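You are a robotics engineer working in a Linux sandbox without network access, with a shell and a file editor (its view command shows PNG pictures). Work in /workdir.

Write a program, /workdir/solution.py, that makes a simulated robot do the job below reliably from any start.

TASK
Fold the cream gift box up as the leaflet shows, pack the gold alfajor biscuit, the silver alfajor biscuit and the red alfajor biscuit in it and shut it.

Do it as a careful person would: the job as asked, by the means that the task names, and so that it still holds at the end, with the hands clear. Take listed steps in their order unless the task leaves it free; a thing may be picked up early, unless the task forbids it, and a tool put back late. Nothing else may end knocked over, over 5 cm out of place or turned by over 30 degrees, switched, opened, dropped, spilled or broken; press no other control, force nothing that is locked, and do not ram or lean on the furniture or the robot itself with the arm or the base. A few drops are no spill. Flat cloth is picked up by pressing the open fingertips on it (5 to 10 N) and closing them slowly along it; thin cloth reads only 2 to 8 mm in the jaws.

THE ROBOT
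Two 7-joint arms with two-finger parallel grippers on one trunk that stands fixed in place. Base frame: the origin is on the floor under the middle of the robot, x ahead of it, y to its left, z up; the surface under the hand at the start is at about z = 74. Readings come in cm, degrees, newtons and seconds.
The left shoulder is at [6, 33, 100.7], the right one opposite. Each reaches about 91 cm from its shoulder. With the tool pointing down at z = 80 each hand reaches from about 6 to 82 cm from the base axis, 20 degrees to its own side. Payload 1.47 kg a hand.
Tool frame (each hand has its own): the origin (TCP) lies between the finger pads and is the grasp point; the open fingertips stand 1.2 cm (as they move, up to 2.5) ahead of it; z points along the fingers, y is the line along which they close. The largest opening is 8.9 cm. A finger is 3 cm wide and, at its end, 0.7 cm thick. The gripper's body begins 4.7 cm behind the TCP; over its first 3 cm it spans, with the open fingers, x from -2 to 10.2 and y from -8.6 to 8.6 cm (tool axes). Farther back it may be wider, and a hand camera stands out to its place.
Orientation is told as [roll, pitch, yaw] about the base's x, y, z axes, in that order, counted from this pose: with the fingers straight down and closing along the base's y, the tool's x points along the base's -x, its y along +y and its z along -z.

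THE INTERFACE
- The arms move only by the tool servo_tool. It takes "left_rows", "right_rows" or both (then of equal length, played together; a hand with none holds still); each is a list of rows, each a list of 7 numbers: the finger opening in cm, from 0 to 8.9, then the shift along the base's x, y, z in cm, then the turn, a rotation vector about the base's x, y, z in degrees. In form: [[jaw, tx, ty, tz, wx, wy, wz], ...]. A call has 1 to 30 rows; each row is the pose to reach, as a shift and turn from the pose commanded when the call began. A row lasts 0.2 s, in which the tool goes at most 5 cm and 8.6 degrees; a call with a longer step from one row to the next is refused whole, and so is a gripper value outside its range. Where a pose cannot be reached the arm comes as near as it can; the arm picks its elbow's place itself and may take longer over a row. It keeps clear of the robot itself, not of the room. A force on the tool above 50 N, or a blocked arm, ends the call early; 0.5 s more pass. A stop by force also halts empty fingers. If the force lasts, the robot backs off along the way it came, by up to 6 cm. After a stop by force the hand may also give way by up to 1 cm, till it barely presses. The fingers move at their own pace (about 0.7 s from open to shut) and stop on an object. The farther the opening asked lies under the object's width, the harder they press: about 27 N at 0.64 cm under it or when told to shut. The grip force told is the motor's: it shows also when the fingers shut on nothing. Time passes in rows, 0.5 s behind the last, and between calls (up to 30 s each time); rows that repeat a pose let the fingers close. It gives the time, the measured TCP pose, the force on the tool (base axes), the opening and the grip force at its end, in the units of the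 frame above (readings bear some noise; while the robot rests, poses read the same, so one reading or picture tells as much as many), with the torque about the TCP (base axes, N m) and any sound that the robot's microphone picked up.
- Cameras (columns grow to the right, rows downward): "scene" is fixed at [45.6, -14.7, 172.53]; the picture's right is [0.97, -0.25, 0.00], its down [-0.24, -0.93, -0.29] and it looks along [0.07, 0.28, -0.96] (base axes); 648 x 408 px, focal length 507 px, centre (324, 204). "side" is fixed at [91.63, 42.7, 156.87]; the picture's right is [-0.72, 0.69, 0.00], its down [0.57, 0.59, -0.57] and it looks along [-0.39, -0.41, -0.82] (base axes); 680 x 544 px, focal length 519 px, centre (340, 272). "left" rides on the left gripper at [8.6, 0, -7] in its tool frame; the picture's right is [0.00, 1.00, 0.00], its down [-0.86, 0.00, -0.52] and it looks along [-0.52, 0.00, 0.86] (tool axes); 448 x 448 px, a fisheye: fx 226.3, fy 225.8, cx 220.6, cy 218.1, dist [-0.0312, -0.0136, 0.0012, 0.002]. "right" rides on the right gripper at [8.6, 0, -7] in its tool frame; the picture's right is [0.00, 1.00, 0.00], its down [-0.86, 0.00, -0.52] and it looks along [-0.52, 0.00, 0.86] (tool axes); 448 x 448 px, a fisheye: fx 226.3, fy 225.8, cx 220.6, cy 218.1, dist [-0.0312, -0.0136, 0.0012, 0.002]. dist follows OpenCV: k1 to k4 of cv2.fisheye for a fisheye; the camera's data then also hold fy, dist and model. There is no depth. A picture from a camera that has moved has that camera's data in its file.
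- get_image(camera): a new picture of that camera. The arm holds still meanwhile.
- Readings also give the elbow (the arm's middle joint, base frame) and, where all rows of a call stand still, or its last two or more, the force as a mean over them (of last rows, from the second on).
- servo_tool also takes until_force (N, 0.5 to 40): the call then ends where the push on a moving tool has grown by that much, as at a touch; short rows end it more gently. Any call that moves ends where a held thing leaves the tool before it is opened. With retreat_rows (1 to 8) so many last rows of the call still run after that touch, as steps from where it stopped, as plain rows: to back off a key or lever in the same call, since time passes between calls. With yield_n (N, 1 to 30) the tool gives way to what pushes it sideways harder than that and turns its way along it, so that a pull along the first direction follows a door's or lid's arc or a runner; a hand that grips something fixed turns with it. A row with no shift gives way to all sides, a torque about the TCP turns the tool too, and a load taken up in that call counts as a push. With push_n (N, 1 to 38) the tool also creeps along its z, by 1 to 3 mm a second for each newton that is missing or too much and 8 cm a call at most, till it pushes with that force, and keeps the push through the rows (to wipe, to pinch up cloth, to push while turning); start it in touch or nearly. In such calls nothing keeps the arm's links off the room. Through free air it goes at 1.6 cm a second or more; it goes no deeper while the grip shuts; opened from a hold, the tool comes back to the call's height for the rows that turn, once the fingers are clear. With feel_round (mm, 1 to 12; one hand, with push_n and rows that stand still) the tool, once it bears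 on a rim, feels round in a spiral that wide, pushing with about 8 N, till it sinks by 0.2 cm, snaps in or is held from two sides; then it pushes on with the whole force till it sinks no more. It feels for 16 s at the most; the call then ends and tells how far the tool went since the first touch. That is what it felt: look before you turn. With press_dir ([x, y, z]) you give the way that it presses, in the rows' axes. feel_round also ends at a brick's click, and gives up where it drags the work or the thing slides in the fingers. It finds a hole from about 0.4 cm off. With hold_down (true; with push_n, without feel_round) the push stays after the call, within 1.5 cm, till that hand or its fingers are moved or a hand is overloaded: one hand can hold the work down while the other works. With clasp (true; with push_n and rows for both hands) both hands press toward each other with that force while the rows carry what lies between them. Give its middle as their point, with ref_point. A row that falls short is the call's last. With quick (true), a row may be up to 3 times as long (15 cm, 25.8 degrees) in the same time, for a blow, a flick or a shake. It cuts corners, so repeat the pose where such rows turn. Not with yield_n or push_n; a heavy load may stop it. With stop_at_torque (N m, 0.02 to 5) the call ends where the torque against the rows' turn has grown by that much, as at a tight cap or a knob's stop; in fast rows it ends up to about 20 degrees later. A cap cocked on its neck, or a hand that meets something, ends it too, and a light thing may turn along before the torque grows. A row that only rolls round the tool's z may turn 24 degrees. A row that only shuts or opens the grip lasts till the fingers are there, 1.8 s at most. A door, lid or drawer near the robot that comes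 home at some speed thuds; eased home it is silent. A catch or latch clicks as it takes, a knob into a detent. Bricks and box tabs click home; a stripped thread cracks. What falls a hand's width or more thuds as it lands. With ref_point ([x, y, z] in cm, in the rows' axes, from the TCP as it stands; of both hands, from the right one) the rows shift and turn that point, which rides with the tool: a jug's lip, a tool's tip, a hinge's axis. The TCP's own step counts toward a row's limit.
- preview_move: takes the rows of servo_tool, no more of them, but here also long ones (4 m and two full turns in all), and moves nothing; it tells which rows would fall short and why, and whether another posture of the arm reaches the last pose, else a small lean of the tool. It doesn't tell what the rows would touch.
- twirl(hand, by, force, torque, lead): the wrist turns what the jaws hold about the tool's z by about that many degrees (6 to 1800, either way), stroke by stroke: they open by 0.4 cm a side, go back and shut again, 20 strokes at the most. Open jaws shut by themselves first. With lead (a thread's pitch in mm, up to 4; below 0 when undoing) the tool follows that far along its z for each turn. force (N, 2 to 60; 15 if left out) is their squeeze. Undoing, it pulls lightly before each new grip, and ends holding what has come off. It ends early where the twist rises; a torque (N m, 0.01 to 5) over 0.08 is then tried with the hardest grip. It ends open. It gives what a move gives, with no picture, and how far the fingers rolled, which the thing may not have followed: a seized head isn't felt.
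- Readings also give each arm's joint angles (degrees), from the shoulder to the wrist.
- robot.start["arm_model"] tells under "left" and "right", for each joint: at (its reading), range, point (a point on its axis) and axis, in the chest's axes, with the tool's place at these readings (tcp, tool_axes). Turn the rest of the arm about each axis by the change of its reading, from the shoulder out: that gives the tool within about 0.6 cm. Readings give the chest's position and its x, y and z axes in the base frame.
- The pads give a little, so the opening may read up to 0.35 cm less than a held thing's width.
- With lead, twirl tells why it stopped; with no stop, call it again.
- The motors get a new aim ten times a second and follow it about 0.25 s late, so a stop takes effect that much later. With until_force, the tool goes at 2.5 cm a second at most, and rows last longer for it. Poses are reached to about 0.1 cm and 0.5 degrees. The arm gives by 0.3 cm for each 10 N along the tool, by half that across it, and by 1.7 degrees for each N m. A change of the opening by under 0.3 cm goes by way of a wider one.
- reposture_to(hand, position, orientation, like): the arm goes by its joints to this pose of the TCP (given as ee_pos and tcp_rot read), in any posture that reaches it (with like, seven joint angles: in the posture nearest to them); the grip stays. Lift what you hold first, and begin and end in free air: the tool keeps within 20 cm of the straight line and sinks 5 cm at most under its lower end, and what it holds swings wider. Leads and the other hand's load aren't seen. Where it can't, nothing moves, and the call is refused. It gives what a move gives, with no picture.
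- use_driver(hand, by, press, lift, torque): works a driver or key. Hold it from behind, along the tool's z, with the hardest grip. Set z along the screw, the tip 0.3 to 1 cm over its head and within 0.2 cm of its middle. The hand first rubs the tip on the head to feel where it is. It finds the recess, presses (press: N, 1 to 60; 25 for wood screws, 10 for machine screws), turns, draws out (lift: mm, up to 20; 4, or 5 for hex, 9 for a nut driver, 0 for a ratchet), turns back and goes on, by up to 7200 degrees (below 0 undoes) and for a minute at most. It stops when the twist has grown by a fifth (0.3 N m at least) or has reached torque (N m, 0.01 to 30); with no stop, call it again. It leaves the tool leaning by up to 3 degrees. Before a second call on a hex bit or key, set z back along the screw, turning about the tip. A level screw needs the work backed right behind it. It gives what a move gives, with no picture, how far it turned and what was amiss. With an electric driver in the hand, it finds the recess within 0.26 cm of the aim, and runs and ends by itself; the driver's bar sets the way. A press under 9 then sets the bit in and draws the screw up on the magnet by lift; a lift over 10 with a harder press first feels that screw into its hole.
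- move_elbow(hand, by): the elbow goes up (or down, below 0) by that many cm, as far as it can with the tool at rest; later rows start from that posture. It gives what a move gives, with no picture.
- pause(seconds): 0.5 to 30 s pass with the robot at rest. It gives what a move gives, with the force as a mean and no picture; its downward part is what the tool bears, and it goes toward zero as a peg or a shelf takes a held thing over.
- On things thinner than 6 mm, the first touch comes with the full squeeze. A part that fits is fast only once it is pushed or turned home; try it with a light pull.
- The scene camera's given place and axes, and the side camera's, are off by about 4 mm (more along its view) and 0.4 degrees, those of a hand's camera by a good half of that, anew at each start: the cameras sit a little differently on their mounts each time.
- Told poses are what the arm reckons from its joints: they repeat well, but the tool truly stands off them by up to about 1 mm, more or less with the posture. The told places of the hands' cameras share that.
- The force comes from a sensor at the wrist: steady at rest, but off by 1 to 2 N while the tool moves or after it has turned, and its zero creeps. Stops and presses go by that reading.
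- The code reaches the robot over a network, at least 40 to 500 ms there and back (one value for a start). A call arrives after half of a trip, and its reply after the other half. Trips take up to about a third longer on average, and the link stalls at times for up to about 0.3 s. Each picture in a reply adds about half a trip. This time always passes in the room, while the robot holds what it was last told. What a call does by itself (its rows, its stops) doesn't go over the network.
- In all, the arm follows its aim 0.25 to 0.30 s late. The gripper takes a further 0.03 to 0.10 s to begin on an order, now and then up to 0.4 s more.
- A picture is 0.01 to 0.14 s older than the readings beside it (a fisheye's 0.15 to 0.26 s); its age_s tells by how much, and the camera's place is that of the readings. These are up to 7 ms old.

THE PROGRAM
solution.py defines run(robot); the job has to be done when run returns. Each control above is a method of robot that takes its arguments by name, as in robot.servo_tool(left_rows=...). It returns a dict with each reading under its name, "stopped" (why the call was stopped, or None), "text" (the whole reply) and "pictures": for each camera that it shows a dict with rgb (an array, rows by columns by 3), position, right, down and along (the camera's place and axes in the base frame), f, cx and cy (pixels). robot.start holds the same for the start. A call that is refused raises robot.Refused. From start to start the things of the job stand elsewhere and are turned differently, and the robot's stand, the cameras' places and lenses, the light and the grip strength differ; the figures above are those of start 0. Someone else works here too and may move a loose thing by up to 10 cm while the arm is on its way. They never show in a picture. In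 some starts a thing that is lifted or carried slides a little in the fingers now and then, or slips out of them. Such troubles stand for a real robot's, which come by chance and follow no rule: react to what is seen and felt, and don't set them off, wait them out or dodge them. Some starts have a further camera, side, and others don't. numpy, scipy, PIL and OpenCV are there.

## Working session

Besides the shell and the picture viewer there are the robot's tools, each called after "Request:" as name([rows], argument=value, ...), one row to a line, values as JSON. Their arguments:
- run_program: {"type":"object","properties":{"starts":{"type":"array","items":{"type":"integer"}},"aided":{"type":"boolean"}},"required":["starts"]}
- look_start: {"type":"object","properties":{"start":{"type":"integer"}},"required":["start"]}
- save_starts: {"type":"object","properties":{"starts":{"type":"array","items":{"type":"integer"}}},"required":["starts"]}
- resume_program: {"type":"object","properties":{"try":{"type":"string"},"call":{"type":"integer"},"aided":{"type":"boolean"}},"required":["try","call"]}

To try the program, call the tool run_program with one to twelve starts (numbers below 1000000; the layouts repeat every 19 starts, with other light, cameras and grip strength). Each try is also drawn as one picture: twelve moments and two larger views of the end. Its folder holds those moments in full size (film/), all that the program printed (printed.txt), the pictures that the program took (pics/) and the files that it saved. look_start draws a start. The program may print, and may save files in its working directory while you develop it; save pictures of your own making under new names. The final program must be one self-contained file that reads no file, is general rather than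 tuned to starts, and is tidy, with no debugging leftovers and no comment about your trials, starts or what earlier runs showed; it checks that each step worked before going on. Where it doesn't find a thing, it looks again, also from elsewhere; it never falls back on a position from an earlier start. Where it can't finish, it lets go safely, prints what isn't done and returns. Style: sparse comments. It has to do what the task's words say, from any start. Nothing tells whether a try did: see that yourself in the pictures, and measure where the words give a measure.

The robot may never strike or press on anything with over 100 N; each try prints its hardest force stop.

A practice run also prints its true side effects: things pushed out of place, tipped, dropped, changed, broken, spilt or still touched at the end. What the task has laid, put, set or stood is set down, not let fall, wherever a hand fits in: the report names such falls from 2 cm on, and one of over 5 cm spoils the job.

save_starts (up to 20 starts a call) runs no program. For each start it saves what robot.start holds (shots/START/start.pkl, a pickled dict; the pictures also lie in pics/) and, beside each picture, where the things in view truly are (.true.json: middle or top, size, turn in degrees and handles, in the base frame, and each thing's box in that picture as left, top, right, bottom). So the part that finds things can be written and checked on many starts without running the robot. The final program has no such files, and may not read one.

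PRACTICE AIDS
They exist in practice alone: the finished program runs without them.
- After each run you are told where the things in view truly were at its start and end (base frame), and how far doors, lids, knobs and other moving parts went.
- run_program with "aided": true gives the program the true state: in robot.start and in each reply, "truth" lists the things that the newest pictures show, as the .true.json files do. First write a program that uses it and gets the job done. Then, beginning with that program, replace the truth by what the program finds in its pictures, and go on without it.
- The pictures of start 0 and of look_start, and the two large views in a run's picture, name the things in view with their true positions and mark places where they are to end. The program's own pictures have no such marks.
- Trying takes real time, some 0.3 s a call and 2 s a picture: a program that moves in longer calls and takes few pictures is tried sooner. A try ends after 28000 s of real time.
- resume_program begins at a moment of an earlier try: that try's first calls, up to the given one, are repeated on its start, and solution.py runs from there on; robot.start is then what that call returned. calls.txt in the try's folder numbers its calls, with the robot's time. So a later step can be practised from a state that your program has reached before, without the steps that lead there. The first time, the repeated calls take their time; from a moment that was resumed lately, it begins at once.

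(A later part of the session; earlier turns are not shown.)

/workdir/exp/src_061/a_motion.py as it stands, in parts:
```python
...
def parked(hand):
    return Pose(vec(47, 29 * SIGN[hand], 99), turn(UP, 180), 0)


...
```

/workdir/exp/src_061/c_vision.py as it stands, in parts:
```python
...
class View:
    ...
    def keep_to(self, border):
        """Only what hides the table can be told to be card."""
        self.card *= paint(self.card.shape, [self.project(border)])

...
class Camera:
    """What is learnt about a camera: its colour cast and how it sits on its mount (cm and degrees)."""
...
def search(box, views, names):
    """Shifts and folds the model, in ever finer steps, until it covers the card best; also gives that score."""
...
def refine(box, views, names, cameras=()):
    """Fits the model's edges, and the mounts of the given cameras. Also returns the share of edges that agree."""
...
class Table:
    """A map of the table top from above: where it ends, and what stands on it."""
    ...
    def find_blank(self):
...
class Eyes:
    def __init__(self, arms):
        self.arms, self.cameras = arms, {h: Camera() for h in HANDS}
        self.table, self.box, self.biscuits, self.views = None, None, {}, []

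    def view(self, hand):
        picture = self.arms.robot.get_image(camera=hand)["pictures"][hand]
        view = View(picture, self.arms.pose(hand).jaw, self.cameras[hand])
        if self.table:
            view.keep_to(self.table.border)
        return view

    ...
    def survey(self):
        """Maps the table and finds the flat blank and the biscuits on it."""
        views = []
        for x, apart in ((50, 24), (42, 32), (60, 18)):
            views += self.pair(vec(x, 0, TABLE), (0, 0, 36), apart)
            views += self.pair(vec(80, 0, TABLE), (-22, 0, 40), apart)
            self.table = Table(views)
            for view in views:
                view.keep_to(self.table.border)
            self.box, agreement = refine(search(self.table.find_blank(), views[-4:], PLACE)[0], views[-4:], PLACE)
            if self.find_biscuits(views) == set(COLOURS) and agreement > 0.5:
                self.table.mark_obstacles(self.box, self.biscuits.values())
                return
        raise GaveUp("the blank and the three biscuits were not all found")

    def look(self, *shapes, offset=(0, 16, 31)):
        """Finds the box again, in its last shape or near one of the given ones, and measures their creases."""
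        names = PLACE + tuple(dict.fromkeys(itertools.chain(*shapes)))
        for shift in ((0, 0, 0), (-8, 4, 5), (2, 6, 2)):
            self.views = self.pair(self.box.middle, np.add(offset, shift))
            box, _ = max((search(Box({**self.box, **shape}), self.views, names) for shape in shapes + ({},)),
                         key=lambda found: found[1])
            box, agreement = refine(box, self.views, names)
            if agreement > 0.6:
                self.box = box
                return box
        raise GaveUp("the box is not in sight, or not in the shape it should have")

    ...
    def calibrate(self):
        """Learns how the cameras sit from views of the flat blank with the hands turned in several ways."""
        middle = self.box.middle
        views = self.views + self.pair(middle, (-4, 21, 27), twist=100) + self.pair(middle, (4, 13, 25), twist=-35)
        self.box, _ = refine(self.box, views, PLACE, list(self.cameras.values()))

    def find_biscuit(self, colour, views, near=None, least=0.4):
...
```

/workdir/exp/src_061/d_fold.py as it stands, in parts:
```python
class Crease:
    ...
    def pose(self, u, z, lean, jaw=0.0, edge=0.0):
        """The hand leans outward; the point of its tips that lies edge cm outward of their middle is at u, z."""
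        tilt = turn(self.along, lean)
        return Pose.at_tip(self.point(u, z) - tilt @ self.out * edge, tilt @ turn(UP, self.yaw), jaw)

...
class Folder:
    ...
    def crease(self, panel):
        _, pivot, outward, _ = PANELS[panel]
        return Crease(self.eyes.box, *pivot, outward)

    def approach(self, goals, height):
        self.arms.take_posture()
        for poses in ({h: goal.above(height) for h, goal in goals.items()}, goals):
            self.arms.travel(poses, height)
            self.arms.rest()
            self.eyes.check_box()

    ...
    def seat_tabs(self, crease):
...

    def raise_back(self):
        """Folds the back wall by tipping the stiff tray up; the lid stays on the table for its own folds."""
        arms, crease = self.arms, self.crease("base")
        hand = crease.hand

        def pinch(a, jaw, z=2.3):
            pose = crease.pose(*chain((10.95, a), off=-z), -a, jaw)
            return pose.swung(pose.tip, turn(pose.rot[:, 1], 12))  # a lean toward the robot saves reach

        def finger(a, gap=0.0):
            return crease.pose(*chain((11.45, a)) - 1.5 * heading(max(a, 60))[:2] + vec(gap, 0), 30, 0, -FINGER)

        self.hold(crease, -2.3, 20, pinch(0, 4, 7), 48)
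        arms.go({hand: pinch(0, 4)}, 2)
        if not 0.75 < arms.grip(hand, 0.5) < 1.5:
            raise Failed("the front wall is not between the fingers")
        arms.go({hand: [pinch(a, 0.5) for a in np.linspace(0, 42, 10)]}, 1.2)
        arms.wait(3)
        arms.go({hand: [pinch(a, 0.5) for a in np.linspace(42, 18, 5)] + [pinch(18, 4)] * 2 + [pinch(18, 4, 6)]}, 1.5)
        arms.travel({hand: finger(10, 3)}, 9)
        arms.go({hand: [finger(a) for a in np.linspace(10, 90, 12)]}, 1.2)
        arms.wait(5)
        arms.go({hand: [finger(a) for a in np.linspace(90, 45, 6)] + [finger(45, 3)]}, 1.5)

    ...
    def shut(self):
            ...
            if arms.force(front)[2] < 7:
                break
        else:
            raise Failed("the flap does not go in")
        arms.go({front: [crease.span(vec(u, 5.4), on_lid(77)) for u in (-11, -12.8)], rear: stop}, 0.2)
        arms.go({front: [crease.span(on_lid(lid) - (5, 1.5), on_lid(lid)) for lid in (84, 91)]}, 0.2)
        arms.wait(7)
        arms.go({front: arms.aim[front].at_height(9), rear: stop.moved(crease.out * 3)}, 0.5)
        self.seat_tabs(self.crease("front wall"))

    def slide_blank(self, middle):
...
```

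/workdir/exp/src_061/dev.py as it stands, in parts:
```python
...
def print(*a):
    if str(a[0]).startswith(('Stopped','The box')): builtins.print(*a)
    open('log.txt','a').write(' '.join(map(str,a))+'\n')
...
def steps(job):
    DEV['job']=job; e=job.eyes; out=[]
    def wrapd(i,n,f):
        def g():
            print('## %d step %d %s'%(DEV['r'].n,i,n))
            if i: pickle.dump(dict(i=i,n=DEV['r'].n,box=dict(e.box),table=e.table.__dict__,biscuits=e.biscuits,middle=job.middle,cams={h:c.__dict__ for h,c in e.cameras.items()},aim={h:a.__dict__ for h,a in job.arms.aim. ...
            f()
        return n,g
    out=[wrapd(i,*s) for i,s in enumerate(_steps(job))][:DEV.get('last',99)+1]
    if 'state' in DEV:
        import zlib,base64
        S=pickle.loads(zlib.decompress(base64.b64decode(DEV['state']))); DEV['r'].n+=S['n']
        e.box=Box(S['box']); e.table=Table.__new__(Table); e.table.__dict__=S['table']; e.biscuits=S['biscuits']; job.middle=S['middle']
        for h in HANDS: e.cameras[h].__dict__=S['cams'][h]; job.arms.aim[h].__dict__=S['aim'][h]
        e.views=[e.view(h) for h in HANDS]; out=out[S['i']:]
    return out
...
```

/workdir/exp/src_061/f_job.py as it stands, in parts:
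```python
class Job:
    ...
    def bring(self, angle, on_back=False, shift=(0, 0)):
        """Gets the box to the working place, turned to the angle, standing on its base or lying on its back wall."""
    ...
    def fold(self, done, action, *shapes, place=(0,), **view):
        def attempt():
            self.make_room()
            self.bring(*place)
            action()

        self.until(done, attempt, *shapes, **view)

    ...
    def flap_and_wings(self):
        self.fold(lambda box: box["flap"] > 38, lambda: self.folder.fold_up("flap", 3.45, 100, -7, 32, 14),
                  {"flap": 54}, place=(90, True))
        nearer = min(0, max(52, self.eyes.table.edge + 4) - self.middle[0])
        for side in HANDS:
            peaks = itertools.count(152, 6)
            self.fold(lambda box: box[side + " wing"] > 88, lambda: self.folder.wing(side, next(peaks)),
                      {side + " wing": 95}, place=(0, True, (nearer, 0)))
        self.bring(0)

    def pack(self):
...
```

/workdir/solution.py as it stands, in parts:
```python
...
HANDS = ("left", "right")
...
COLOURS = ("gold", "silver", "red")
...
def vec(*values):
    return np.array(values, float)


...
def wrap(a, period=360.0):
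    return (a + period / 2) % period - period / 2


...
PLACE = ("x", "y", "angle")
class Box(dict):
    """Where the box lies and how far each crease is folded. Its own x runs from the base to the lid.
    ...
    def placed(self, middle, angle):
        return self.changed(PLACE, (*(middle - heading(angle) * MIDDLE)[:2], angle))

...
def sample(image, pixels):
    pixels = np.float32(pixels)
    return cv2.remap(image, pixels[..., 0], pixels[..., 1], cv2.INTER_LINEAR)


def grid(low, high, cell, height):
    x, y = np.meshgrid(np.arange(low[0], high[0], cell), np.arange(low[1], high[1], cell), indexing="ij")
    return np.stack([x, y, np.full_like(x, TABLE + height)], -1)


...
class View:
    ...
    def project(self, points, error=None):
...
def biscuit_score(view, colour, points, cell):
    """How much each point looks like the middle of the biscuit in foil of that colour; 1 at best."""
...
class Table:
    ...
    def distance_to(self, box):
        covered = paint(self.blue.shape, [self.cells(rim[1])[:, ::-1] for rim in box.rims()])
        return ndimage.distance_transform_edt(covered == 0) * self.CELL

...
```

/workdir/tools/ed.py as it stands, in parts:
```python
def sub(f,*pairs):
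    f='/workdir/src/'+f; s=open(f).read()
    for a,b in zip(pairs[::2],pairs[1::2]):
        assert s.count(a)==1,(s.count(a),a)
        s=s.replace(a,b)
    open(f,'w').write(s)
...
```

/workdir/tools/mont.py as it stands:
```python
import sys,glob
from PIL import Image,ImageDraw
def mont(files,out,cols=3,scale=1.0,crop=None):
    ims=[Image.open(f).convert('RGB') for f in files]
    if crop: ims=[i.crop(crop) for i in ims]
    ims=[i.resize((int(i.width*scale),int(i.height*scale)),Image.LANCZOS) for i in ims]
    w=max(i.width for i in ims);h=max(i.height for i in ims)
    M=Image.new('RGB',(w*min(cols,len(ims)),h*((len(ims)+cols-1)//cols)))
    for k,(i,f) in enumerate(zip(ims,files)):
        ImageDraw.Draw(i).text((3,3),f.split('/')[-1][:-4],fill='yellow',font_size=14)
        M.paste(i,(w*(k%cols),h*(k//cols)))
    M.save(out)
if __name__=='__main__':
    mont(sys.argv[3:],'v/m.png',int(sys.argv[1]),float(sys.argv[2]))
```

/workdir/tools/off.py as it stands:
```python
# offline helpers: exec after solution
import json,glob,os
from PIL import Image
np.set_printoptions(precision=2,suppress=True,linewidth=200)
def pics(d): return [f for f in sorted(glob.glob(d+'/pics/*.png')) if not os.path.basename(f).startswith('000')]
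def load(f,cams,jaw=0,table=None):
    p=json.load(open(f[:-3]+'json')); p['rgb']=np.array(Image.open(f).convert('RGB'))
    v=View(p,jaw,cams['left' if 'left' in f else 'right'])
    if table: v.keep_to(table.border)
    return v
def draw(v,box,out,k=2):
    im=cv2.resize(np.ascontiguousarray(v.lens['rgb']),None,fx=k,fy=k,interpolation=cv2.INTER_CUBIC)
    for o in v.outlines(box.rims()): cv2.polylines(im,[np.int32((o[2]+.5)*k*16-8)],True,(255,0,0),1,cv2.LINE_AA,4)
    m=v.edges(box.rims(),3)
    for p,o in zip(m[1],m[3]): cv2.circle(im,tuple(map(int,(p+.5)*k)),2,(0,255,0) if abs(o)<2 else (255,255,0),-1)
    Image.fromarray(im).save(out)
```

View /workdir/v/m.png

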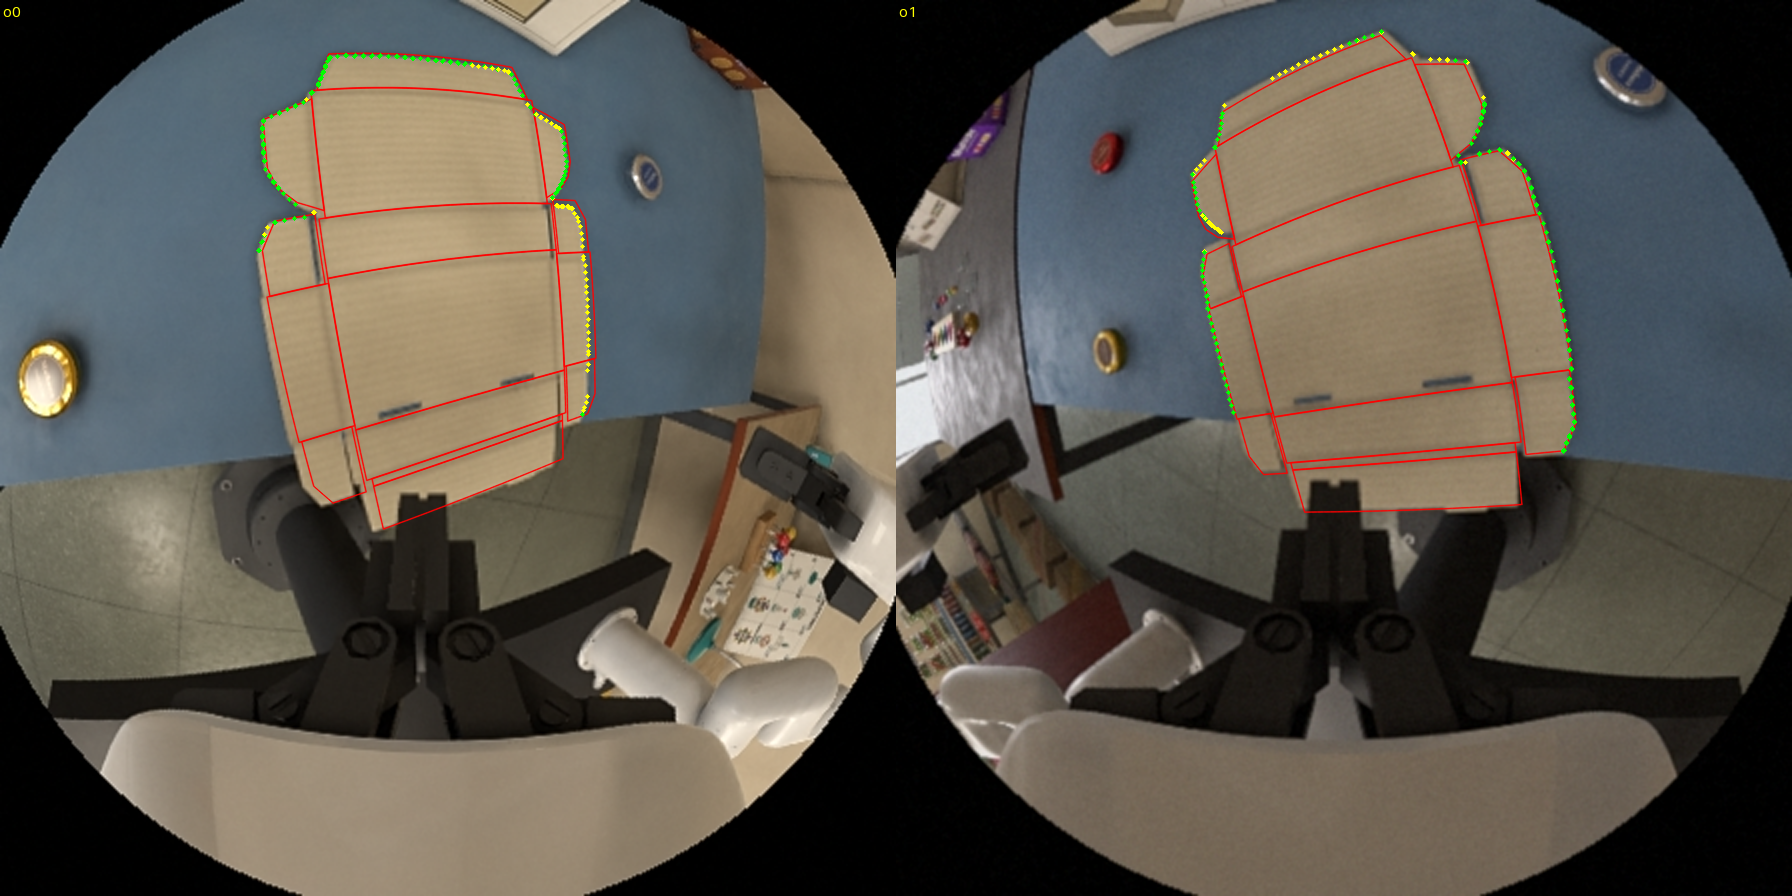

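```bash
cd /workdir && python3 - <<'P'
exec(open('tools/ed.py').read())
sub('c_vision.py','''        self.table, self.box, self.biscuits, self.views = None, None, {}, []
''','''        self.uncalibrated = list(self.cameras.values())
        self.table, self.box, self.biscuits, self.views = None, None, {}, []
''','''            self.box, agreement = refine(search(self.table.find_blank(), views[-4:], PLACE)[0], views[-4:], PLACE)
''','''            box, _ = search(self.table.find_blank(), views[-4:], PLACE)
            self.box, agreement = refine(box, views[-4:], PLACE, self.uncalibrated)
''','''refine(box, self.views, names)''','''refine(box, self.views, names, self.uncalibrated)''',
'''        self.box, _ = refine(self.box, views, PLACE, list(self.cameras.values()))
''','''        self.box, _ = refine(self.box, views, PLACE, self.uncalibrated)
        self.uncalibrated = []
''')
sub('d_fold.py','''        self.seat_tabs(self.crease("front wall"))
''','')
P
./build.sh; ls shots | tr '\n' ' '
cat > /tmp/t.py <<'P'
exec(open('solution.py').read()); exec(open('tools/off.py').read())
import time
for d in sorted(glob.glob('runs/061_*')):
    s=int(d.split('start')[1]); tr=[e for e in json.load(open(glob.glob('shots/%d/pics/*right.true.json'%(s%19))[0])) if e['name']=='cream gift box'][0]
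    def err(b): return vec(b['x']-tr['centre'][0],b['y']-tr['centre'][1],wrap(b['angle']-tr['yaw']-90))
    F=pics(d); out=[s]
    for cal in (0,1):
        cams={h:Camera() for h in HANDS}; C=list(cams.values())*cal
        V=[load(f,cams) for f in F[:4]]; T=Table(V)
        for v in V: v.keep_to(T.border)
        t=time.time(); b,q=refine(search(T.find_blank(),V,PLACE)[0],V,PLACE,C); out+=['| %.2f'%q]
        V=[load(f,cams,0,T) for f in F[4:6]]; b,q=refine(search(b,V,PLACE)[0],V,PLACE,C); out+=['%.2f'%q,err(b)]
    print(*out)
    if s==1021:
        for i in (10,12,14):
            V=[load(f,cams,0,T) for f in F[i:i+2]]
            c,q=refine(search(b.placed(vec(55,1,74),0),V,PLACE)[0],V,PLACE,C); print('   ',vec(*[c[n] for n in PLACE]),round(q,2),*[c.error for c in C])
P
python3 /tmp/t.py
```

```text
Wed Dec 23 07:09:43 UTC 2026
0 1 10 11 12 13 14 15 16 17 18 2 3 4 5 6 7 8 9 Traceback (most recent call last):
  File "/tmp/t.py", line 4, in <module>
    s=int(d.split('start')[1]); tr=[e for e in json.load(open(glob.glob('shots/%d/pics/*right.true.json'%(s%19))[0])) if e['name']=='cream gift box'][0]
                                                                                                                         ~^^^^^^^^
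TypeError: string indices must be integers, not 'str'
```

```bash
cd /workdir && head -c 500 shots/0/pics/*right.true.json; echo; sed -i "s/\[0\])) if e\['name'\]/[0]))['things'] if e['name']/" /tmp/t.py; python3 /tmp/t.py
```

```text
{"time_s": 0.0, "things": [{"name": "cream gift box", "centre": [57.4, 5.3, 74.1], "size": [20.3, 11.3, 0.3], "yaw": -94.0, "tilt": 0, "foot_top_z": [74.0, 74.3], "box": [261, 187, 363, 246]}, {"name": "alfajor biscuit", "centre": [76.2, 24.5, 74.9], "size": [5.3, 5.3, 1.8], "yaw": 19.0, "tilt": 0, "foot_top_z": [74.0, 75.8], "box": [350, 270, 370, 289]}, {"name": "cream gift box inside", "top": [57.5, 5.3, 74.3], "size": [17.6, 7.6], "yaw": -94.0}, {"name": "alfajor biscuit", "centre": [53.8, -
1011 | 0.90 0.87 [ 0.3   0.2  -0.47] | 0.90 0.92 [ 0.25  0.04 -0.34]
1016 | 0.94 0.91 [ 0.2   0.06 -0.54] | 0.94 0.93 [ 0.18  0.02 -0.58]
1017 | 0.93 0.92 [-0.26  0.1  -0.59] | 0.95 0.93 [-0.27  0.05 -0.6 ]
1018 | 0.95 0.93 [ 0.32 -0.01 -0.15] | 0.95 0.92 [ 0.34  0.   -0.28]
1019 | 0.92 0.94 [-0.13  0.05 -0.26] | 0.95 0.94 [-0.11  0.07 -0.13]
1020 | 0.95 0.91 [ 0.13  0.04 -0.44] | 0.97 0.94 [ 0.11  0.01 -0.46]
1021 | 0.80 0.64 [-0.18  0.58 -1.05] | 0.95 0.92 [ 0.2   0.32 -0.52]
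    [52.47 -0.94 10.01] 0.91 [ 0.26 -0.16 -0.23 -0.13 -0.31  0.04] [ 0.01  0.13  0.35  0.13  0.06 -0.11]
    [52.55 -0.96 10.06] 0.91 [ 0.26 -0.13 -0.24 -0.16 -0.31  0.04] [ 0.01  0.13  0.27  0.14 -0.01 -0.13]
    [52.46 -0.98 10.  ] 0.92 [ 0.25 -0.14 -0.25 -0.13 -0.35  0.01] [ 0.05  0.14  0.28  0.14  0.02 -0.12]
1022 | 0.94 0.80 [ 0.2   0.26 -0.08] | 0.94 0.93 [ 0.3   0.25 -0.08]
1023 | 0.95 0.92 [ 0.24  0.13 -0.35] | 0.96 0.93 [ 0.24  0.09 -0.34]
1024 | 0.81 0.78 [ 0.27 -0.29  0.04] | 0.93 0.91 [ 0.27 -0.36  0.17]
1025 | 0.92 0.93 [ 0.17  0.2  -0.39] | 0.96 0.95 [ 0.21  0.26 -0.4 ]
1026 | 0.61 0.68 [-0.32 -0.01 -0.81] | 0.93 0.92 [ 0.06 -0.17 -0.57]
```

Request:
save_starts(starts=[2000,2001,2002,2003,2004,2005,2006,2007,2008,2009,2010,2011,2012,2013,2014,2015,2016,2017,2018,2019])

```text
shots/2000: start.pkl, pics/000_scene.true.json, pics/000_right.true.json, pics/000_left.true.json, pics/000_side.true.json
shots/2001: start.pkl, pics/000_scene.true.json, pics/000_right.true.json, pics/000_left.true.json, pics/000_side.true.json
shots/2002: start.pkl, pics/000_scene.true.json, pics/000_right.true.json, pics/000_left.true.json, pics/000_side.true.json
shots/2003: start.pkl, pics/000_scene.true.json, pics/000_right.true.json, pics/000_left.true.json, pics/000_side.true.json
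shots/2004: start.pkl, pics/000_scene.true.json, pics/000_right.true.json, pics/000_left.true.json, pics/000_side.true.json
shots/2005: start.pkl, pics/000_scene.true.json, pics/000_right.true.json, pics/000_left.true.json, pics/000_side.true.json
shots/2006: start.pkl, pics/000_scene.true.json, pics/000_right.true.json, pics/000_left.true.json, pics/000_side.true.json
shots/2007: start.pkl, pics/000_scene.true.json, pics/000_right.true.json, pics/000_left.true.json, pics/000_side.true.json
shots/2008: start.pkl, pics/000_scene.true.json, pics/000_right.true.json, pics/000_left.true.json, pics/000_side.true.json
shots/2009: start.pkl, pics/000_scene.true.json, pics/000_right.true.json, pics/000_left.true.json, pics/000_side.true.json
shots/2010: start.pkl, pics/000_scene.true.json, pics/000_right.true.json, pics/000_left.true.json, pics/000_side.true.json
shots/2011: start.pkl, pics/000_scene.true.json, pics/000_right.true.json, pics/000_left.true.json, pics/000_side.true.json
shots/2012: start.pkl, pics/000_scene.true.json, pics/000_right.true.json, pics/000_left.true.json, pics/000_side.true.json
shots/2013: start.pkl, pics/000_scene.true.json, pics/000_right.true.json, pics/000_left.true.json, pics/000_side.true.json
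shots/2014: start.pkl, pics/000_scene.true.json, pics/000_right.true.json, pics/000_left.true.json, pics/000_side.true.json
shots/2015: start.pkl, pics/000_scene.true.json, pics/000_right.true.json, pics/000_left.true.json, pics/000_side.true.json
shots/2016: start.pkl, pics/000_scene.true.json, pics/000_right.true.json, pics/000_left.true.json, pics/000_side.true.json
shots/2017: start.pkl, pics/000_scene.true.json, pics/000_right.true.json, pics/000_left.true.json, pics/000_side.true.json
shots/2018: start.pkl, pics/000_scene.true.json, pics/000_right.true.json, pics/000_left.true.json, pics/000_side.true.json
shots/2019: start.pkl, pics/000_scene.true.json, pics/000_right.true.json, pics/000_left.true.json, pics/000_side.true.json
```

Request:
save_starts(starts=[2020,2021,2022,2023,2024,2025,2026,2027,2028,2029,2030,2031,2032,2033,2034,2035,2036,2037,2038,2039])

```text
shots/2020: start.pkl, pics/000_scene.true.json, pics/000_right.true.json, pics/000_left.true.json, pics/000_side.true.json
shots/2021: start.pkl, pics/000_scene.true.json, pics/000_right.true.json, pics/000_left.true.json, pics/000_side.true.json
shots/2022: start.pkl, pics/000_scene.true.json, pics/000_right.true.json, pics/000_left.true.json, pics/000_side.true.json
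shots/2023: start.pkl, pics/000_scene.true.json, pics/000_right.true.json, pics/000_left.true.json, pics/000_side.true.json
shots/2024: start.pkl, pics/000_scene.true.json, pics/000_right.true.json, pics/000_left.true.json, pics/000_side.true.json
shots/2025: start.pkl, pics/000_scene.true.json, pics/000_right.true.json, pics/000_left.true.json, pics/000_side.true.json
shots/2026: start.pkl, pics/000_scene.true.json, pics/000_right.true.json, pics/000_left.true.json, pics/000_side.true.json
shots/2027: start.pkl, pics/000_scene.true.json, pics/000_right.true.json, pics/000_left.true.json, pics/000_side.true.json
shots/2028: start.pkl, pics/000_scene.true.json, pics/000_right.true.json, pics/000_left.true.json, pics/000_side.true.json
shots/2029: start.pkl, pics/000_scene.true.json, pics/000_right.true.json, pics/000_left.true.json, pics/000_side.true.json
shots/2030: start.pkl, pics/000_scene.true.json, pics/000_right.true.json, pics/000_left.true.json, pics/000_side.true.json
shots/2031: start.pkl, pics/000_scene.true.json, pics/000_right.true.json, pics/000_left.true.json, pics/000_side.true.json
shots/2032: start.pkl, pics/000_scene.true.json, pics/000_right.true.json, pics/000_left.true.json, pics/000_side.true.json
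shots/2033: start.pkl, pics/000_scene.true.json, pics/000_right.true.json, pics/000_left.true.json, pics/000_side.true.json
shots/2034: start.pkl, pics/000_scene.true.json, pics/000_right.true.json, pics/000_left.true.json, pics/000_side.true.json
shots/2035: start.pkl, pics/000_scene.true.json, pics/000_right.true.json, pics/000_left.true.json, pics/000_side.true.json
shots/2036: start.pkl, pics/000_scene.true.json, pics/000_right.true.json, pics/000_left.true.json, pics/000_side.true.json
shots/2037: start.pkl, pics/000_scene.true.json, pics/000_right.true.json, pics/000_left.true.json, pics/000_side.true.json
shots/2038: start.pkl, pics/000_scene.true.json, pics/000_right.true.json, pics/000_left.true.json, pics/000_side.true.json
shots/2039: start.pkl, pics/000_scene.true.json, pics/000_right.true.json, pics/000_left.true.json, pics/000_side.true.json
```

Request:
save_starts(starts=[2040,2041,2042,2043,2044,2045,2046,2047,2048,2049,2050,2051,2052,2053,2054,2055,2056,2057,2058,2059])

```text
shots/2040: start.pkl, pics/000_scene.true.json, pics/000_right.true.json, pics/000_left.true.json, pics/000_side.true.json
shots/2041: start.pkl, pics/000_scene.true.json, pics/000_right.true.json, pics/000_left.true.json, pics/000_side.true.json
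shots/2042: start.pkl, pics/000_scene.true.json, pics/000_right.true.json, pics/000_left.true.json, pics/000_side.true.json
shots/2043: start.pkl, pics/000_scene.true.json, pics/000_right.true.json, pics/000_left.true.json, pics/000_side.true.json
shots/2044: start.pkl, pics/000_scene.true.json, pics/000_right.true.json, pics/000_left.true.json, pics/000_side.true.json
shots/2045: start.pkl, pics/000_scene.true.json, pics/000_right.true.json, pics/000_left.true.json, pics/000_side.true.json
shots/2046: start.pkl, pics/000_scene.true.json, pics/000_right.true.json, pics/000_left.true.json, pics/000_side.true.json
shots/2047: start.pkl, pics/000_scene.true.json, pics/000_right.true.json, pics/000_left.true.json, pics/000_side.true.json
shots/2048: start.pkl, pics/000_scene.true.json, pics/000_right.true.json, pics/000_left.true.json, pics/000_side.true.json
shots/2049: start.pkl, pics/000_scene.true.json, pics/000_right.true.json, pics/000_left.true.json, pics/000_side.true.json
shots/2050: start.pkl, pics/000_scene.true.json, pics/000_right.true.json, pics/000_left.true.json, pics/000_side.true.json
shots/2051: start.pkl, pics/000_scene.true.json, pics/000_right.true.json, pics/000_left.true.json, pics/000_side.true.json
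shots/2052: start.pkl, pics/000_scene.true.json, pics/000_right.true.json, pics/000_left.true.json, pics/000_side.true.json
shots/2053: start.pkl, pics/000_scene.true.json, pics/000_right.true.json, pics/000_left.true.json, pics/000_side.true.json
shots/2054: start.pkl, pics/000_scene.true.json, pics/000_right.true.json, pics/000_left.true.json, pics/000_side.true.json
shots/2055: start.pkl, pics/000_scene.true.json, pics/000_right.true.json, pics/000_left.true.json, pics/000_side.true.json
shots/2056: start.pkl, pics/000_scene.true.json, pics/000_right.true.json, pics/000_left.true.json, pics/000_side.true.json
shots/2057: start.pkl, pics/000_scene.true.json, pics/000_right.true.json, pics/000_left.true.json, pics/000_side.true.json
shots/2058: start.pkl, pics/000_scene.true.json, pics/000_right.true.json, pics/000_left.true.json, pics/000_side.true.json
shots/2059: start.pkl, pics/000_scene.true.json, pics/000_right.true.json, pics/000_left.true.json, pics/000_side.true.json
```

```bash
cd /workdir; cat > tools/col.py <<'P'
exec(open('solution.py').read()); exec(open('tools/off.py').read())
rows=[]
for s in sorted(map(int,os.listdir('shots'))):
    things={}
    for f in glob.glob('shots/%d/pics/*.true.json'%s):
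        L=json.load(open(f))['things']; B=[e for e in L if e['name'].startswith('alf')]
        if len(B)==3: things['b']=B
        for e in L:
            if e['name']=='cream gift box': things['box']=e
    e=things['box']; box=Box(x=e['centre'][0],y=e['centre'][1],angle=e['yaw']+90)
    cams={h:Camera() for h in HANDS}; V=[load('shots/%d/pics/000_%s.png'%(s,h),cams,8.9) for h in HANDS]
    T=Table(V); d=T.distance_to(box); inside=ndimage.binary_erosion(d==0,iterations=3); ringm=(d>1.5)&(d<6)&(T.inset>2)
    for v in V: v.keep_to(T.border)
    b,q=refine(search(T.find_blank(),V,PLACE)[0],V,PLACE,list(cams.values()))
    ct=[];tt=[];br=[]
    for v in V:
        px=v.project(T.points); t=sample(v.tone,px); ok=sample(v.valid,px)>.99
        ct+=list(np.percentile(t[inside&ok],[5,95])); tt.append(np.percentile(t[ringm&ok],85)); br.append(np.median(sample(np.float32(v.lens['rgb']),px)[inside&ok][:,0]))
    sc=[]
    for c,e in zip(COLOURS,things.get('b',[])):
        p=vec(*e['centre']); pts=grid(p-6,p+6,1/3,1.4); sc.append(max(biscuit_score(v,c,pts,1/3)[12:-12,12:-12].max() for v in V))
    rows.append([s,q,np.hypot(b['x']-box['x'],b['y']-box['y']),min(ct),max(ct),max(tt),min(br),max(br),T.edge,T.top.sum()/4]+(sc or [9]*3))
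R=np.array(rows); names='s q err card5 card95 table85 brmin brmax edge area gold silver red'.split()
for i,n in enumerate(names[1:],1):
    o=np.argsort(R[:,i]); print(n,'low',[(int(R[j,0]),round(float(R[j,i]),2)) for j in o[:5]],'med %.2f'%np.median(R[:,i]),'high',[(int(R[j,0]),round(float(R[j,i]),2)) for j in o[-3:]])
P
python3 tools/col.py
```

```text
q low [(2014, 0.85), (2020, 0.89), (2049, 0.9), (10, 0.9), (2013, 0.9)] med 0.94 high [(2034, 0.98), (2026, 0.98), (2036, 0.99)]
err low [(3, 0.04), (2011, 0.07), (2033, 0.07), (6, 0.08), (2021, 0.09)] med 0.26 high [(14, 0.46), (2018, 0.46), (2008, 0.55)]
card5 low [(2019, 0.85), (2056, 0.89), (13, 0.94), (9, 0.94), (2026, 0.94)] med 0.99 high [(2000, 1.02), (2042, 1.03), (2013, 1.03)]
card95 low [(2017, 1.0), (2023, 1.01), (2033, 1.01), (2056, 1.02), (18, 1.03)] med 1.08 high [(2038, 1.14), (2000, 1.17), (1, 1.2)]
table85 low [(2056, 0.02), (2009, 0.03), (2050, 0.03), (2017, 0.03), (14, 0.04)] med 0.07 high [(2041, 0.35), (10, 0.45), (2022, 0.71)]
brmin low [(2031, 126.09), (2000, 127.7), (2042, 130.63), (2004, 132.36), (2011, 133.15)] med 155.77 high [(2023, 203.19), (9, 208.99), (2056, 210.11)]
brmax low [(2011, 136.66), (2000, 142.31), (12, 143.88), (2037, 147.84), (3, 148.99)] med 174.44 high [(9, 216.32), (2019, 248.92), (2056, 254.19)]
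edge low [(15, 33.0), (2003, 33.0), (2022, 33.0), (2048, 33.0), (2011, 33.5)] med 38.50 high [(2037, 48.5), (2018, 48.5), (2056, 48.5)]
area low [(2056, 6661.25), (2017, 6811.25), (2050, 6819.5), (2031, 6881.75), (2044, 6976.25)] med 7653.00 high [(2003, 8297.75), (2049, 8300.0), (2029, 8360.5)]
gold low [(15, 0.45), (2036, 0.47), (2056, 0.54), (2033, 0.57), (2052, 0.57)] med 0.75 high [(10, 0.86), (6, 0.86), (7, 0.87)]
silver low [(1, -0.0), (7, -0.0), (9, -0.0), (18, -0.0), (2004, -0.0)] med 0.81 high [(8, 0.97), (2003, 0.97), (2010, 0.97)]
red low [(3, 0.48), (2013, 0.53), (2002, 0.55), (2040, 0.55), (2051, 0.59)] med 0.73 high [(2046, 0.85), (2025, 0.85), (2030, 0.87)]
```

```bash
cd /workdir && python3 tools/mont.py 4 0.8 shots/{2022,2041,2019,2056}/pics/000_{left,right}.png
```

```text
(no output)
```

View /workdir/v/m.png

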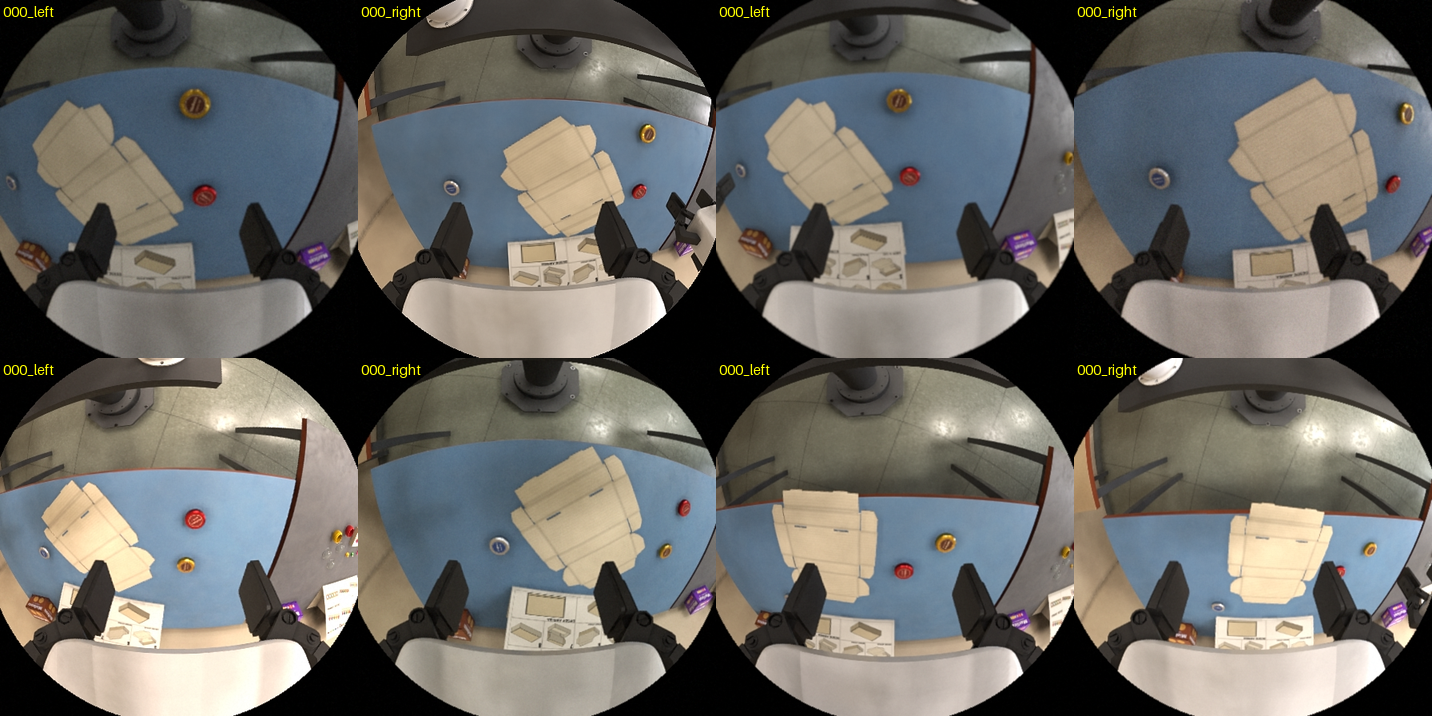

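```bash
cd /workdir && python3 - <<'P'
exec(open('tools/ed.py').read())
sub('d_fold.py','''    def raise_back(self):
''','''    def firm_front(self):
        """Presses the front wall home once more, since the tray has been lifted by it."""
        crease = self.crease("front wall")
        self.approach({h: crease.pose(-0.55, 5.6, 0) if h == crease.hand else parked(h) for h in HANDS}, 15)
        self.seat_tabs(crease)

    def raise_back(self):
''')
sub('f_job.py','''place=(0, True, (nearer, 0)))
        self.bring(0)
''','''place=(0, True, (nearer, 0)))
        self.fold(lambda box: box["tipped"] < 15, self.folder.firm_front, {"tipped": 0})
''')
sub('dev.py','''e.views=[e.view(h) for h in HANDS];''','''e.uncalibrated=[]; e.views=[e.view(h) for h in HANDS];''')
P
tools/dev.sh
```

```text
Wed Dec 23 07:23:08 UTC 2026
```

Request:
run_program(starts=[1021,2019,2056,2031,2000,2014,2008,2036,2013,2022], aided=true)

```text
start 1021: the program ran to its end; ended at 950 s after 605 calls; force stops 0; side effects: none; picture: runs/065_start1021/film.png
truly, at the start (base frame, cm): cream gift box middle [58.9, -1.4, 74.1], turned -28.0 degrees; alfajor biscuit middle [51.1, 30.0, 74.9], turned -167.0 degrees; cream gift box inside top [59.0, -1.2, 74.3], turned -28.0 degrees; alfajor biscuit middle [70.9, -22.4, 74.9], turned 142.0 degrees; alfajor biscuit middle [75.2, 28.6, 74.9], turned 118.0 degrees; cream gift box inner wall middle [52.9, -12.6, 74.1], turned to -0.0 degrees (shut 90.0, open 0.0); cream gift box wall top middle [54.0, -10.4, 74.1], turned to -0.0 degrees (shut 90.0, open 0.0); cream gift box front wall middle [55.2, -8.3, 74.1], turned to -0.0 degrees (shut 90.0, open 0.0); cream gift box left front ear middle [44.3, -2.6, 74.1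], turned to -0.0 degrees (shut 90.0, open 0.0); cream gift box left lid wing middle [56.3, 17.5, 74.1], turned to 0.0 degrees (shut 90.0, open 0.0); cream gift box right front ear middle [65.9, -14.3, 74.1], turned to -0.0 degrees (shut 90.0, open 0.0); cream gift box lid flap middle [69.4, 18.0, 74.1], turned to 0.0 degrees (shut 90.0, open 0.0); cream gift box left side middle [48.1, 4.5, 74.1], turned to 0.0 degrees (shut 90.0, open 0.0); cream gift box left back ear middle [51.8, 11.3, 74.1], turned to 0.0 degrees (shut 90.0, open 0.0); cream gift box right side middle [69.8, -7.2, 74.1], turned to 0.0 degrees (shut 90.0, open 0.0); cream gift box lid middle [66.1, 11.9, 74.1], turned to -0.0 degrees (shut 90.0, open 0.0)
truly, at the end (base frame, cm): cream gift box middle [54.9, 1.1, 74.1], turned -1.0 degrees; alfajor biscuit middle [54.9, 1.7, 75.2], turned -77.0 degrees; cream gift box inside top [54.9, 1.3, 74.3], turned -1.0 degrees; alfajor biscuit middle [49.1, 1.7, 75.2], turned -150.0 degrees; cream gift box left back ear middle [47.2, 6.5, 76.3], turned to 89.3 degrees (shut 90.0, open 0.0); cream gift box back wall middle [55.0, 6.9, 76.3], turned to 87.0 degrees (shut 90.0, open 0.0); cream gift box wall top middle [54.8, -4.3, 78.5], turned to 89.7 degrees (shut 90.0, open 0.0); cream gift box left front ear middle [47.4, -4.2, 76.3], turned to 89.5 degrees (shut 90.0, open 0.0); cream gift box front wall middle [54.8, -4.6, 76.3], turned to 89.3 degrees (shut 90.0, open 0.0); cream gift box inner wall middle [54.8, -3.9, 76.3], turned to 89.4 degrees (shut 90.0, open 0.0); cream gift box lid flap middle [54.9, -3.4, 76.7], turned to 86.4 degrees (shut 90.0, open 0.0); cream gift box lid middle [54.9, 1.8, 78.4], turned to 93.0 degrees (shut 90.0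, open 0.0); cream gift box left lid wing middle [45.3, 1.7, 76.9], turned to 92.4 degrees (shut 90.0, open 0.0); cream gift box right back ear middle [62.7, 6.4, 76.3], turned to 89.3 degrees (shut 90.0, open 0.0); cream gift box left side middle [44.7, 1.2, 76.3], turned to 89.5 degrees (shut 90.0, open 0.0); cream gift box right front ear middle [62.3, -4.3, 76.3], turned to 89.5 degrees (shut 90.0, open 0.0)
truly, parts that move: cream gift box inner wall turns from 90 (shut) to 0 (open) degrees: -0 at the start, -1.6 to 109.9 on the way, 89.4 at the end; cream gift box wall top turns from 90 (shut) to 0 (open) degrees: -0 at the start, -0.4 to 97.6 on the way, 89.7 at the end; cream gift box front wall turns from 90 (shut) to 0 (open) degrees: -0 at the start, -0 to 91.1 on the way, 89.3 at the end; cream gift box left front ear turns from 90 (shut) to 0 (open) degrees: -0 at the start, -8.8 to 148.1 on the way, 89.5 at the end; cream gift box left lid wing turns from 90 (shut) to 0 (open) degrees: 0 at the start, -0.1 to 157.8 on the way, 92.4 at the end; cream gift box right front ear turns from 90 (shut) to 0 (open) degrees: -0 at the start, -8.6 to 149.4 on the way, 89.5 at the end; cream gift box lid flap turns from 90 (shut) to 0 (open) degrees: 0 at the start, 0 to 99.7 on the way, 86.4 at the end; cream gift box left side turns from 90 (shut) to 0 (open) degrees: 0 at the start, 0 to 138.6 on the way, 89.5 at the end
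The box is folded, packed and shut.

start 2019: the program ran to its end; ended at 974 s after 597 calls; force stops 0; side effects: none; picture: runs/065_start2019/film.png
truly, at the start (base frame, cm): cream gift box middle [56.8, 8.8, 74.1], turned -57.0 degrees; alfajor biscuit middle [66.3, 39.1, 74.9], turned 179.0 degrees; cream gift box inside top [56.9, 8.9, 74.3], turned -57.0 degrees; alfajor biscuit middle [63.4, -11.6, 74.9], turned -172.0 degrees; alfajor biscuit middle [50.9, 41.0, 74.9], turned -53.0 degrees; cream gift box inner wall middle [46.1, 1.9, 74.1], turned to -0.0 degrees (shut 90.0, open 0.0); cream gift box wall top middle [48.1, 3.2, 74.1], turned to -0.0 degrees (shut 90.0, open 0.0); cream gift box front wall middle [50.2, 4.6, 74.1], turned to -0.0 degrees (shut 90.0, open 0.0); cream gift box right front ear middle [56.7, -5.8, 74.1], turned to -0.0 degrees (shut 90.0, open 0.0); cream gift box right side middle [63.5, -1.5, 74.1], turned to 0.0 degrees (shut 90.0, open 0.0); cream gift box left front ear middle [43.4, 14.8, 74.1], turned to -0.0 degrees (shut 90.0, open 0.0); cream gift box left side middle [50.1, 19.2, 74.1], turned to 0.0 degrees (shut 90.0, open 0.0); cream gift box back wall middle [63.4, 13.1, 74.1], turned to -0.0 degrees (shut 90.0, open 0.0); cream gift box right back ear middle [70.0, 2.8, 74.1], turned to 0.0 degrees (shut 90.0, open 0.0); cream gift box left back ear middle [56.6, 23.4, 74.1], turned to 0.0 degrees (shut 90.0, open 0.0); cream gift box lid middle [69.5, 17.1, 74.1], turned to -0.0 degrees (shut 90.0, open 0.0)
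truly, at the end (base frame, cm): cream gift box middle [54.2, 0.9, 74.1], turned 0.0 degrees; alfajor biscuit middle [54.0, 1.5, 75.2], turned -91.0 degrees; cream gift box inside top [54.2, 1.0, 74.3], turned 0.0 degrees; alfajor biscuit middle [59.7, 0.7, 75.2], turned -83.0 degrees; alfajor biscuit middle [48.0, 1.3, 75.2], turned 38.0 degrees; cream gift box left back ear middle [46.4, 6.2, 76.3], turned to 89.3 degrees (shut 90.0, open 0.0); cream gift box back wall middle [54.2, 6.6, 76.3], turned to 87.1 degrees (shut 90.0, open 0.0); cream gift box wall top middle [54.1, -4.5, 78.5], turned to 88.9 degrees (shut 90.0, open 0.0); cream gift box left front ear middle [46.7, -4.4, 76.3], turned to 89.5 degrees (shut 90.0, open 0.0); cream gift box front wall middle [54.1, -4.8, 76.3], turned to 89.3 degrees (shut 90.0, open 0.0); cream gift box inner wall middle [54.1, -4.1, 76.4], turned to 90.2 degrees (shut 90.0, open 0.0); cream gift box lid flap middle [54.1, -3.7, 76.7], turned to 86.4 degrees (shut 90.0, open 0.0); cream gift box lid middle [54.2, 1.6, 78.4], turned to 93.0 degrees (shut 90.0, open 0.0); cream gift box right back ear middle [61.9, 6.2, 76.3], turned to 89.3 degrees (shut 90.0, open 0.0); cream gift box left lid wing middle [44.6, 1.4, 76.9], turned to 94.2 degrees (shut 90.0, open 0.0); cream gift box left side middle [44.0, 0.9, 76.3], turned to 89.4 degrees (shut 90.0, open 0.0)
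truly, parts that move: cream gift box inner wall turns from 90 (shut) to 0 (open) degrees: -0 at the start, -1.3 to 108.3 on the way, 90.2 at the end; cream gift box wall top turns from 90 (shut) to 0 (open) degrees: -0 at the start, -0.6 to 99.1 on the way, 88.9 at the end; cream gift box front wall turns from 90 (shut) to 0 (open) degrees: -0 at the start, -0 to 91.2 on the way, 89.3 at the end; cream gift box right front ear turns from 90 (shut) to 0 (open) degrees: -0 at the start, -10.2 to 145.2 on the way, 89.5 at the end; cream gift box right side turns from 90 (shut) to 0 (open) degrees: 0 at the start, 0 to 139.3 on the way, 89.1 at the end; cream gift box left front ear turns from 90 (shut) to 0 (open) degrees: -0 at the start, -9.7 to 148.1 on the way, 89.5 at the end; cream gift box left side turns from 90 (shut) to 0 (open) degrees: 0 at the start, 0 to 139 on the way, 89.4 at the end; cream gift box back wall turns from 90 (shut) to 0 (open) degrees: -0 at the start, -0.1 to 90.6 on the way, 87.1 at the end
The box is folded, packed and shut.

start 2056: the program ran to its end; ended at 929 s after 583 calls; force stops 0; side effects: none; picture: runs/065_start2056/film.png
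truly, at the start (base frame, cm): cream gift box middle [61.2, -2.4, 74.1], turned -96.0 degrees; alfajor biscuit middle [59.9, 29.3, 74.9], turned -15.0 degrees; cream gift box inside top [61.3, -2.5, 74.3], turned -96.0 degrees; alfajor biscuit middle [86.7, -22.9, 74.9], turned 103.0 degrees; alfajor biscuit middle [69.3, 19.3, 74.9], turned 0.0 degrees; cream gift box left front ear middle [54.6, 10.7, 74.1], turned to -0.0 degrees (shut 90.0, open 0.0); cream gift box inner wall middle [48.5, -1.0, 74.1], turned to -0.0 degrees (shut 90.0, open 0.0); cream gift box wall top middle [50.9, -1.3, 74.1], turned to -0.0 degrees (shut 90.0, open 0.0); cream gift box front wall middle [53.4, -1.6, 74.1], turned to -0.0 degrees (shut 90.0, open 0.0); cream gift box left side middle [62.6, 9.8, 74.1], turned to 0.0 degrees (shut 90.0, open 0.0); cream gift box right front ear middle [51.8, -13.8, 74.1], turned to -0.0 degrees (shut 90.0, open 0.0); cream gift box right side middle [59.8, -14.7, 74.1], turned to 0.0 degrees (shut 90.0, open 0.0); cream gift box left back ear middle [70.3, 8.9, 74.1], turned to 0.0 degrees (shut 90.0, open 0.0); cream gift box back wall middle [69.0, -3.3, 74.1], turned to -0.0 degrees (shut 90.0, open 0.0)
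truly, at the end (base frame, cm): cream gift box middle [60.7, 0.8, 74.1], turned -1.0 degrees; alfajor biscuit middle [60.6, 1.6, 75.2], turned 78.0 degrees; cream gift box inside top [60.7, 1.0, 74.3], turned -1.0 degrees; alfajor biscuit middle [66.3, 0.9, 75.2], turned -168.0 degrees; alfajor biscuit middle [54.7, 1.3, 75.2], turned 91.0 degrees; cream gift box left back ear middle [53.0, 6.2, 76.3], turned to 89.3 degrees (shut 90.0, open 0.0); cream gift box left front ear middle [53.2, -4.5, 76.3], turned to 89.5 degrees (shut 90.0, open 0.0); cream gift box back wall middle [60.7, 6.6, 76.3], turned to 87.1 degrees (shut 90.0, open 0.0); cream gift box wall top middle [60.6, -4.6, 78.5], turned to 90.0 degrees (shut 90.0, open 0.0); cream gift box left lid wing middle [51.0, 1.4, 76.9], turned to 92.5 degrees (shut 90.0, open 0.0); cream gift box front wall middle [60.6, -4.9, 76.3], turned to 89.3 degrees (shut 90.0, open 0.0); cream gift box left side middle [50.5, 0.9, 76.3], turned to 89.6 degrees (shut 90.0, open 0.0); cream gift box inner wall middle [60.6, -4.2, 76.3], turned to 89.1 degrees (shut 90.0, open 0.0); cream gift box lid flap middle [60.6, -3.7, 76.6], turned to 86.1 degrees (shut 90.0, open 0.0); cream gift box lid middle [60.7, 1.5, 78.4], turned to 93.4 degrees (shut 90.0, open 0.0); cream gift box right back ear middle [68.5, 6.1, 76.3], turned to 89.3 degrees (shut 90.0, open 0.0)
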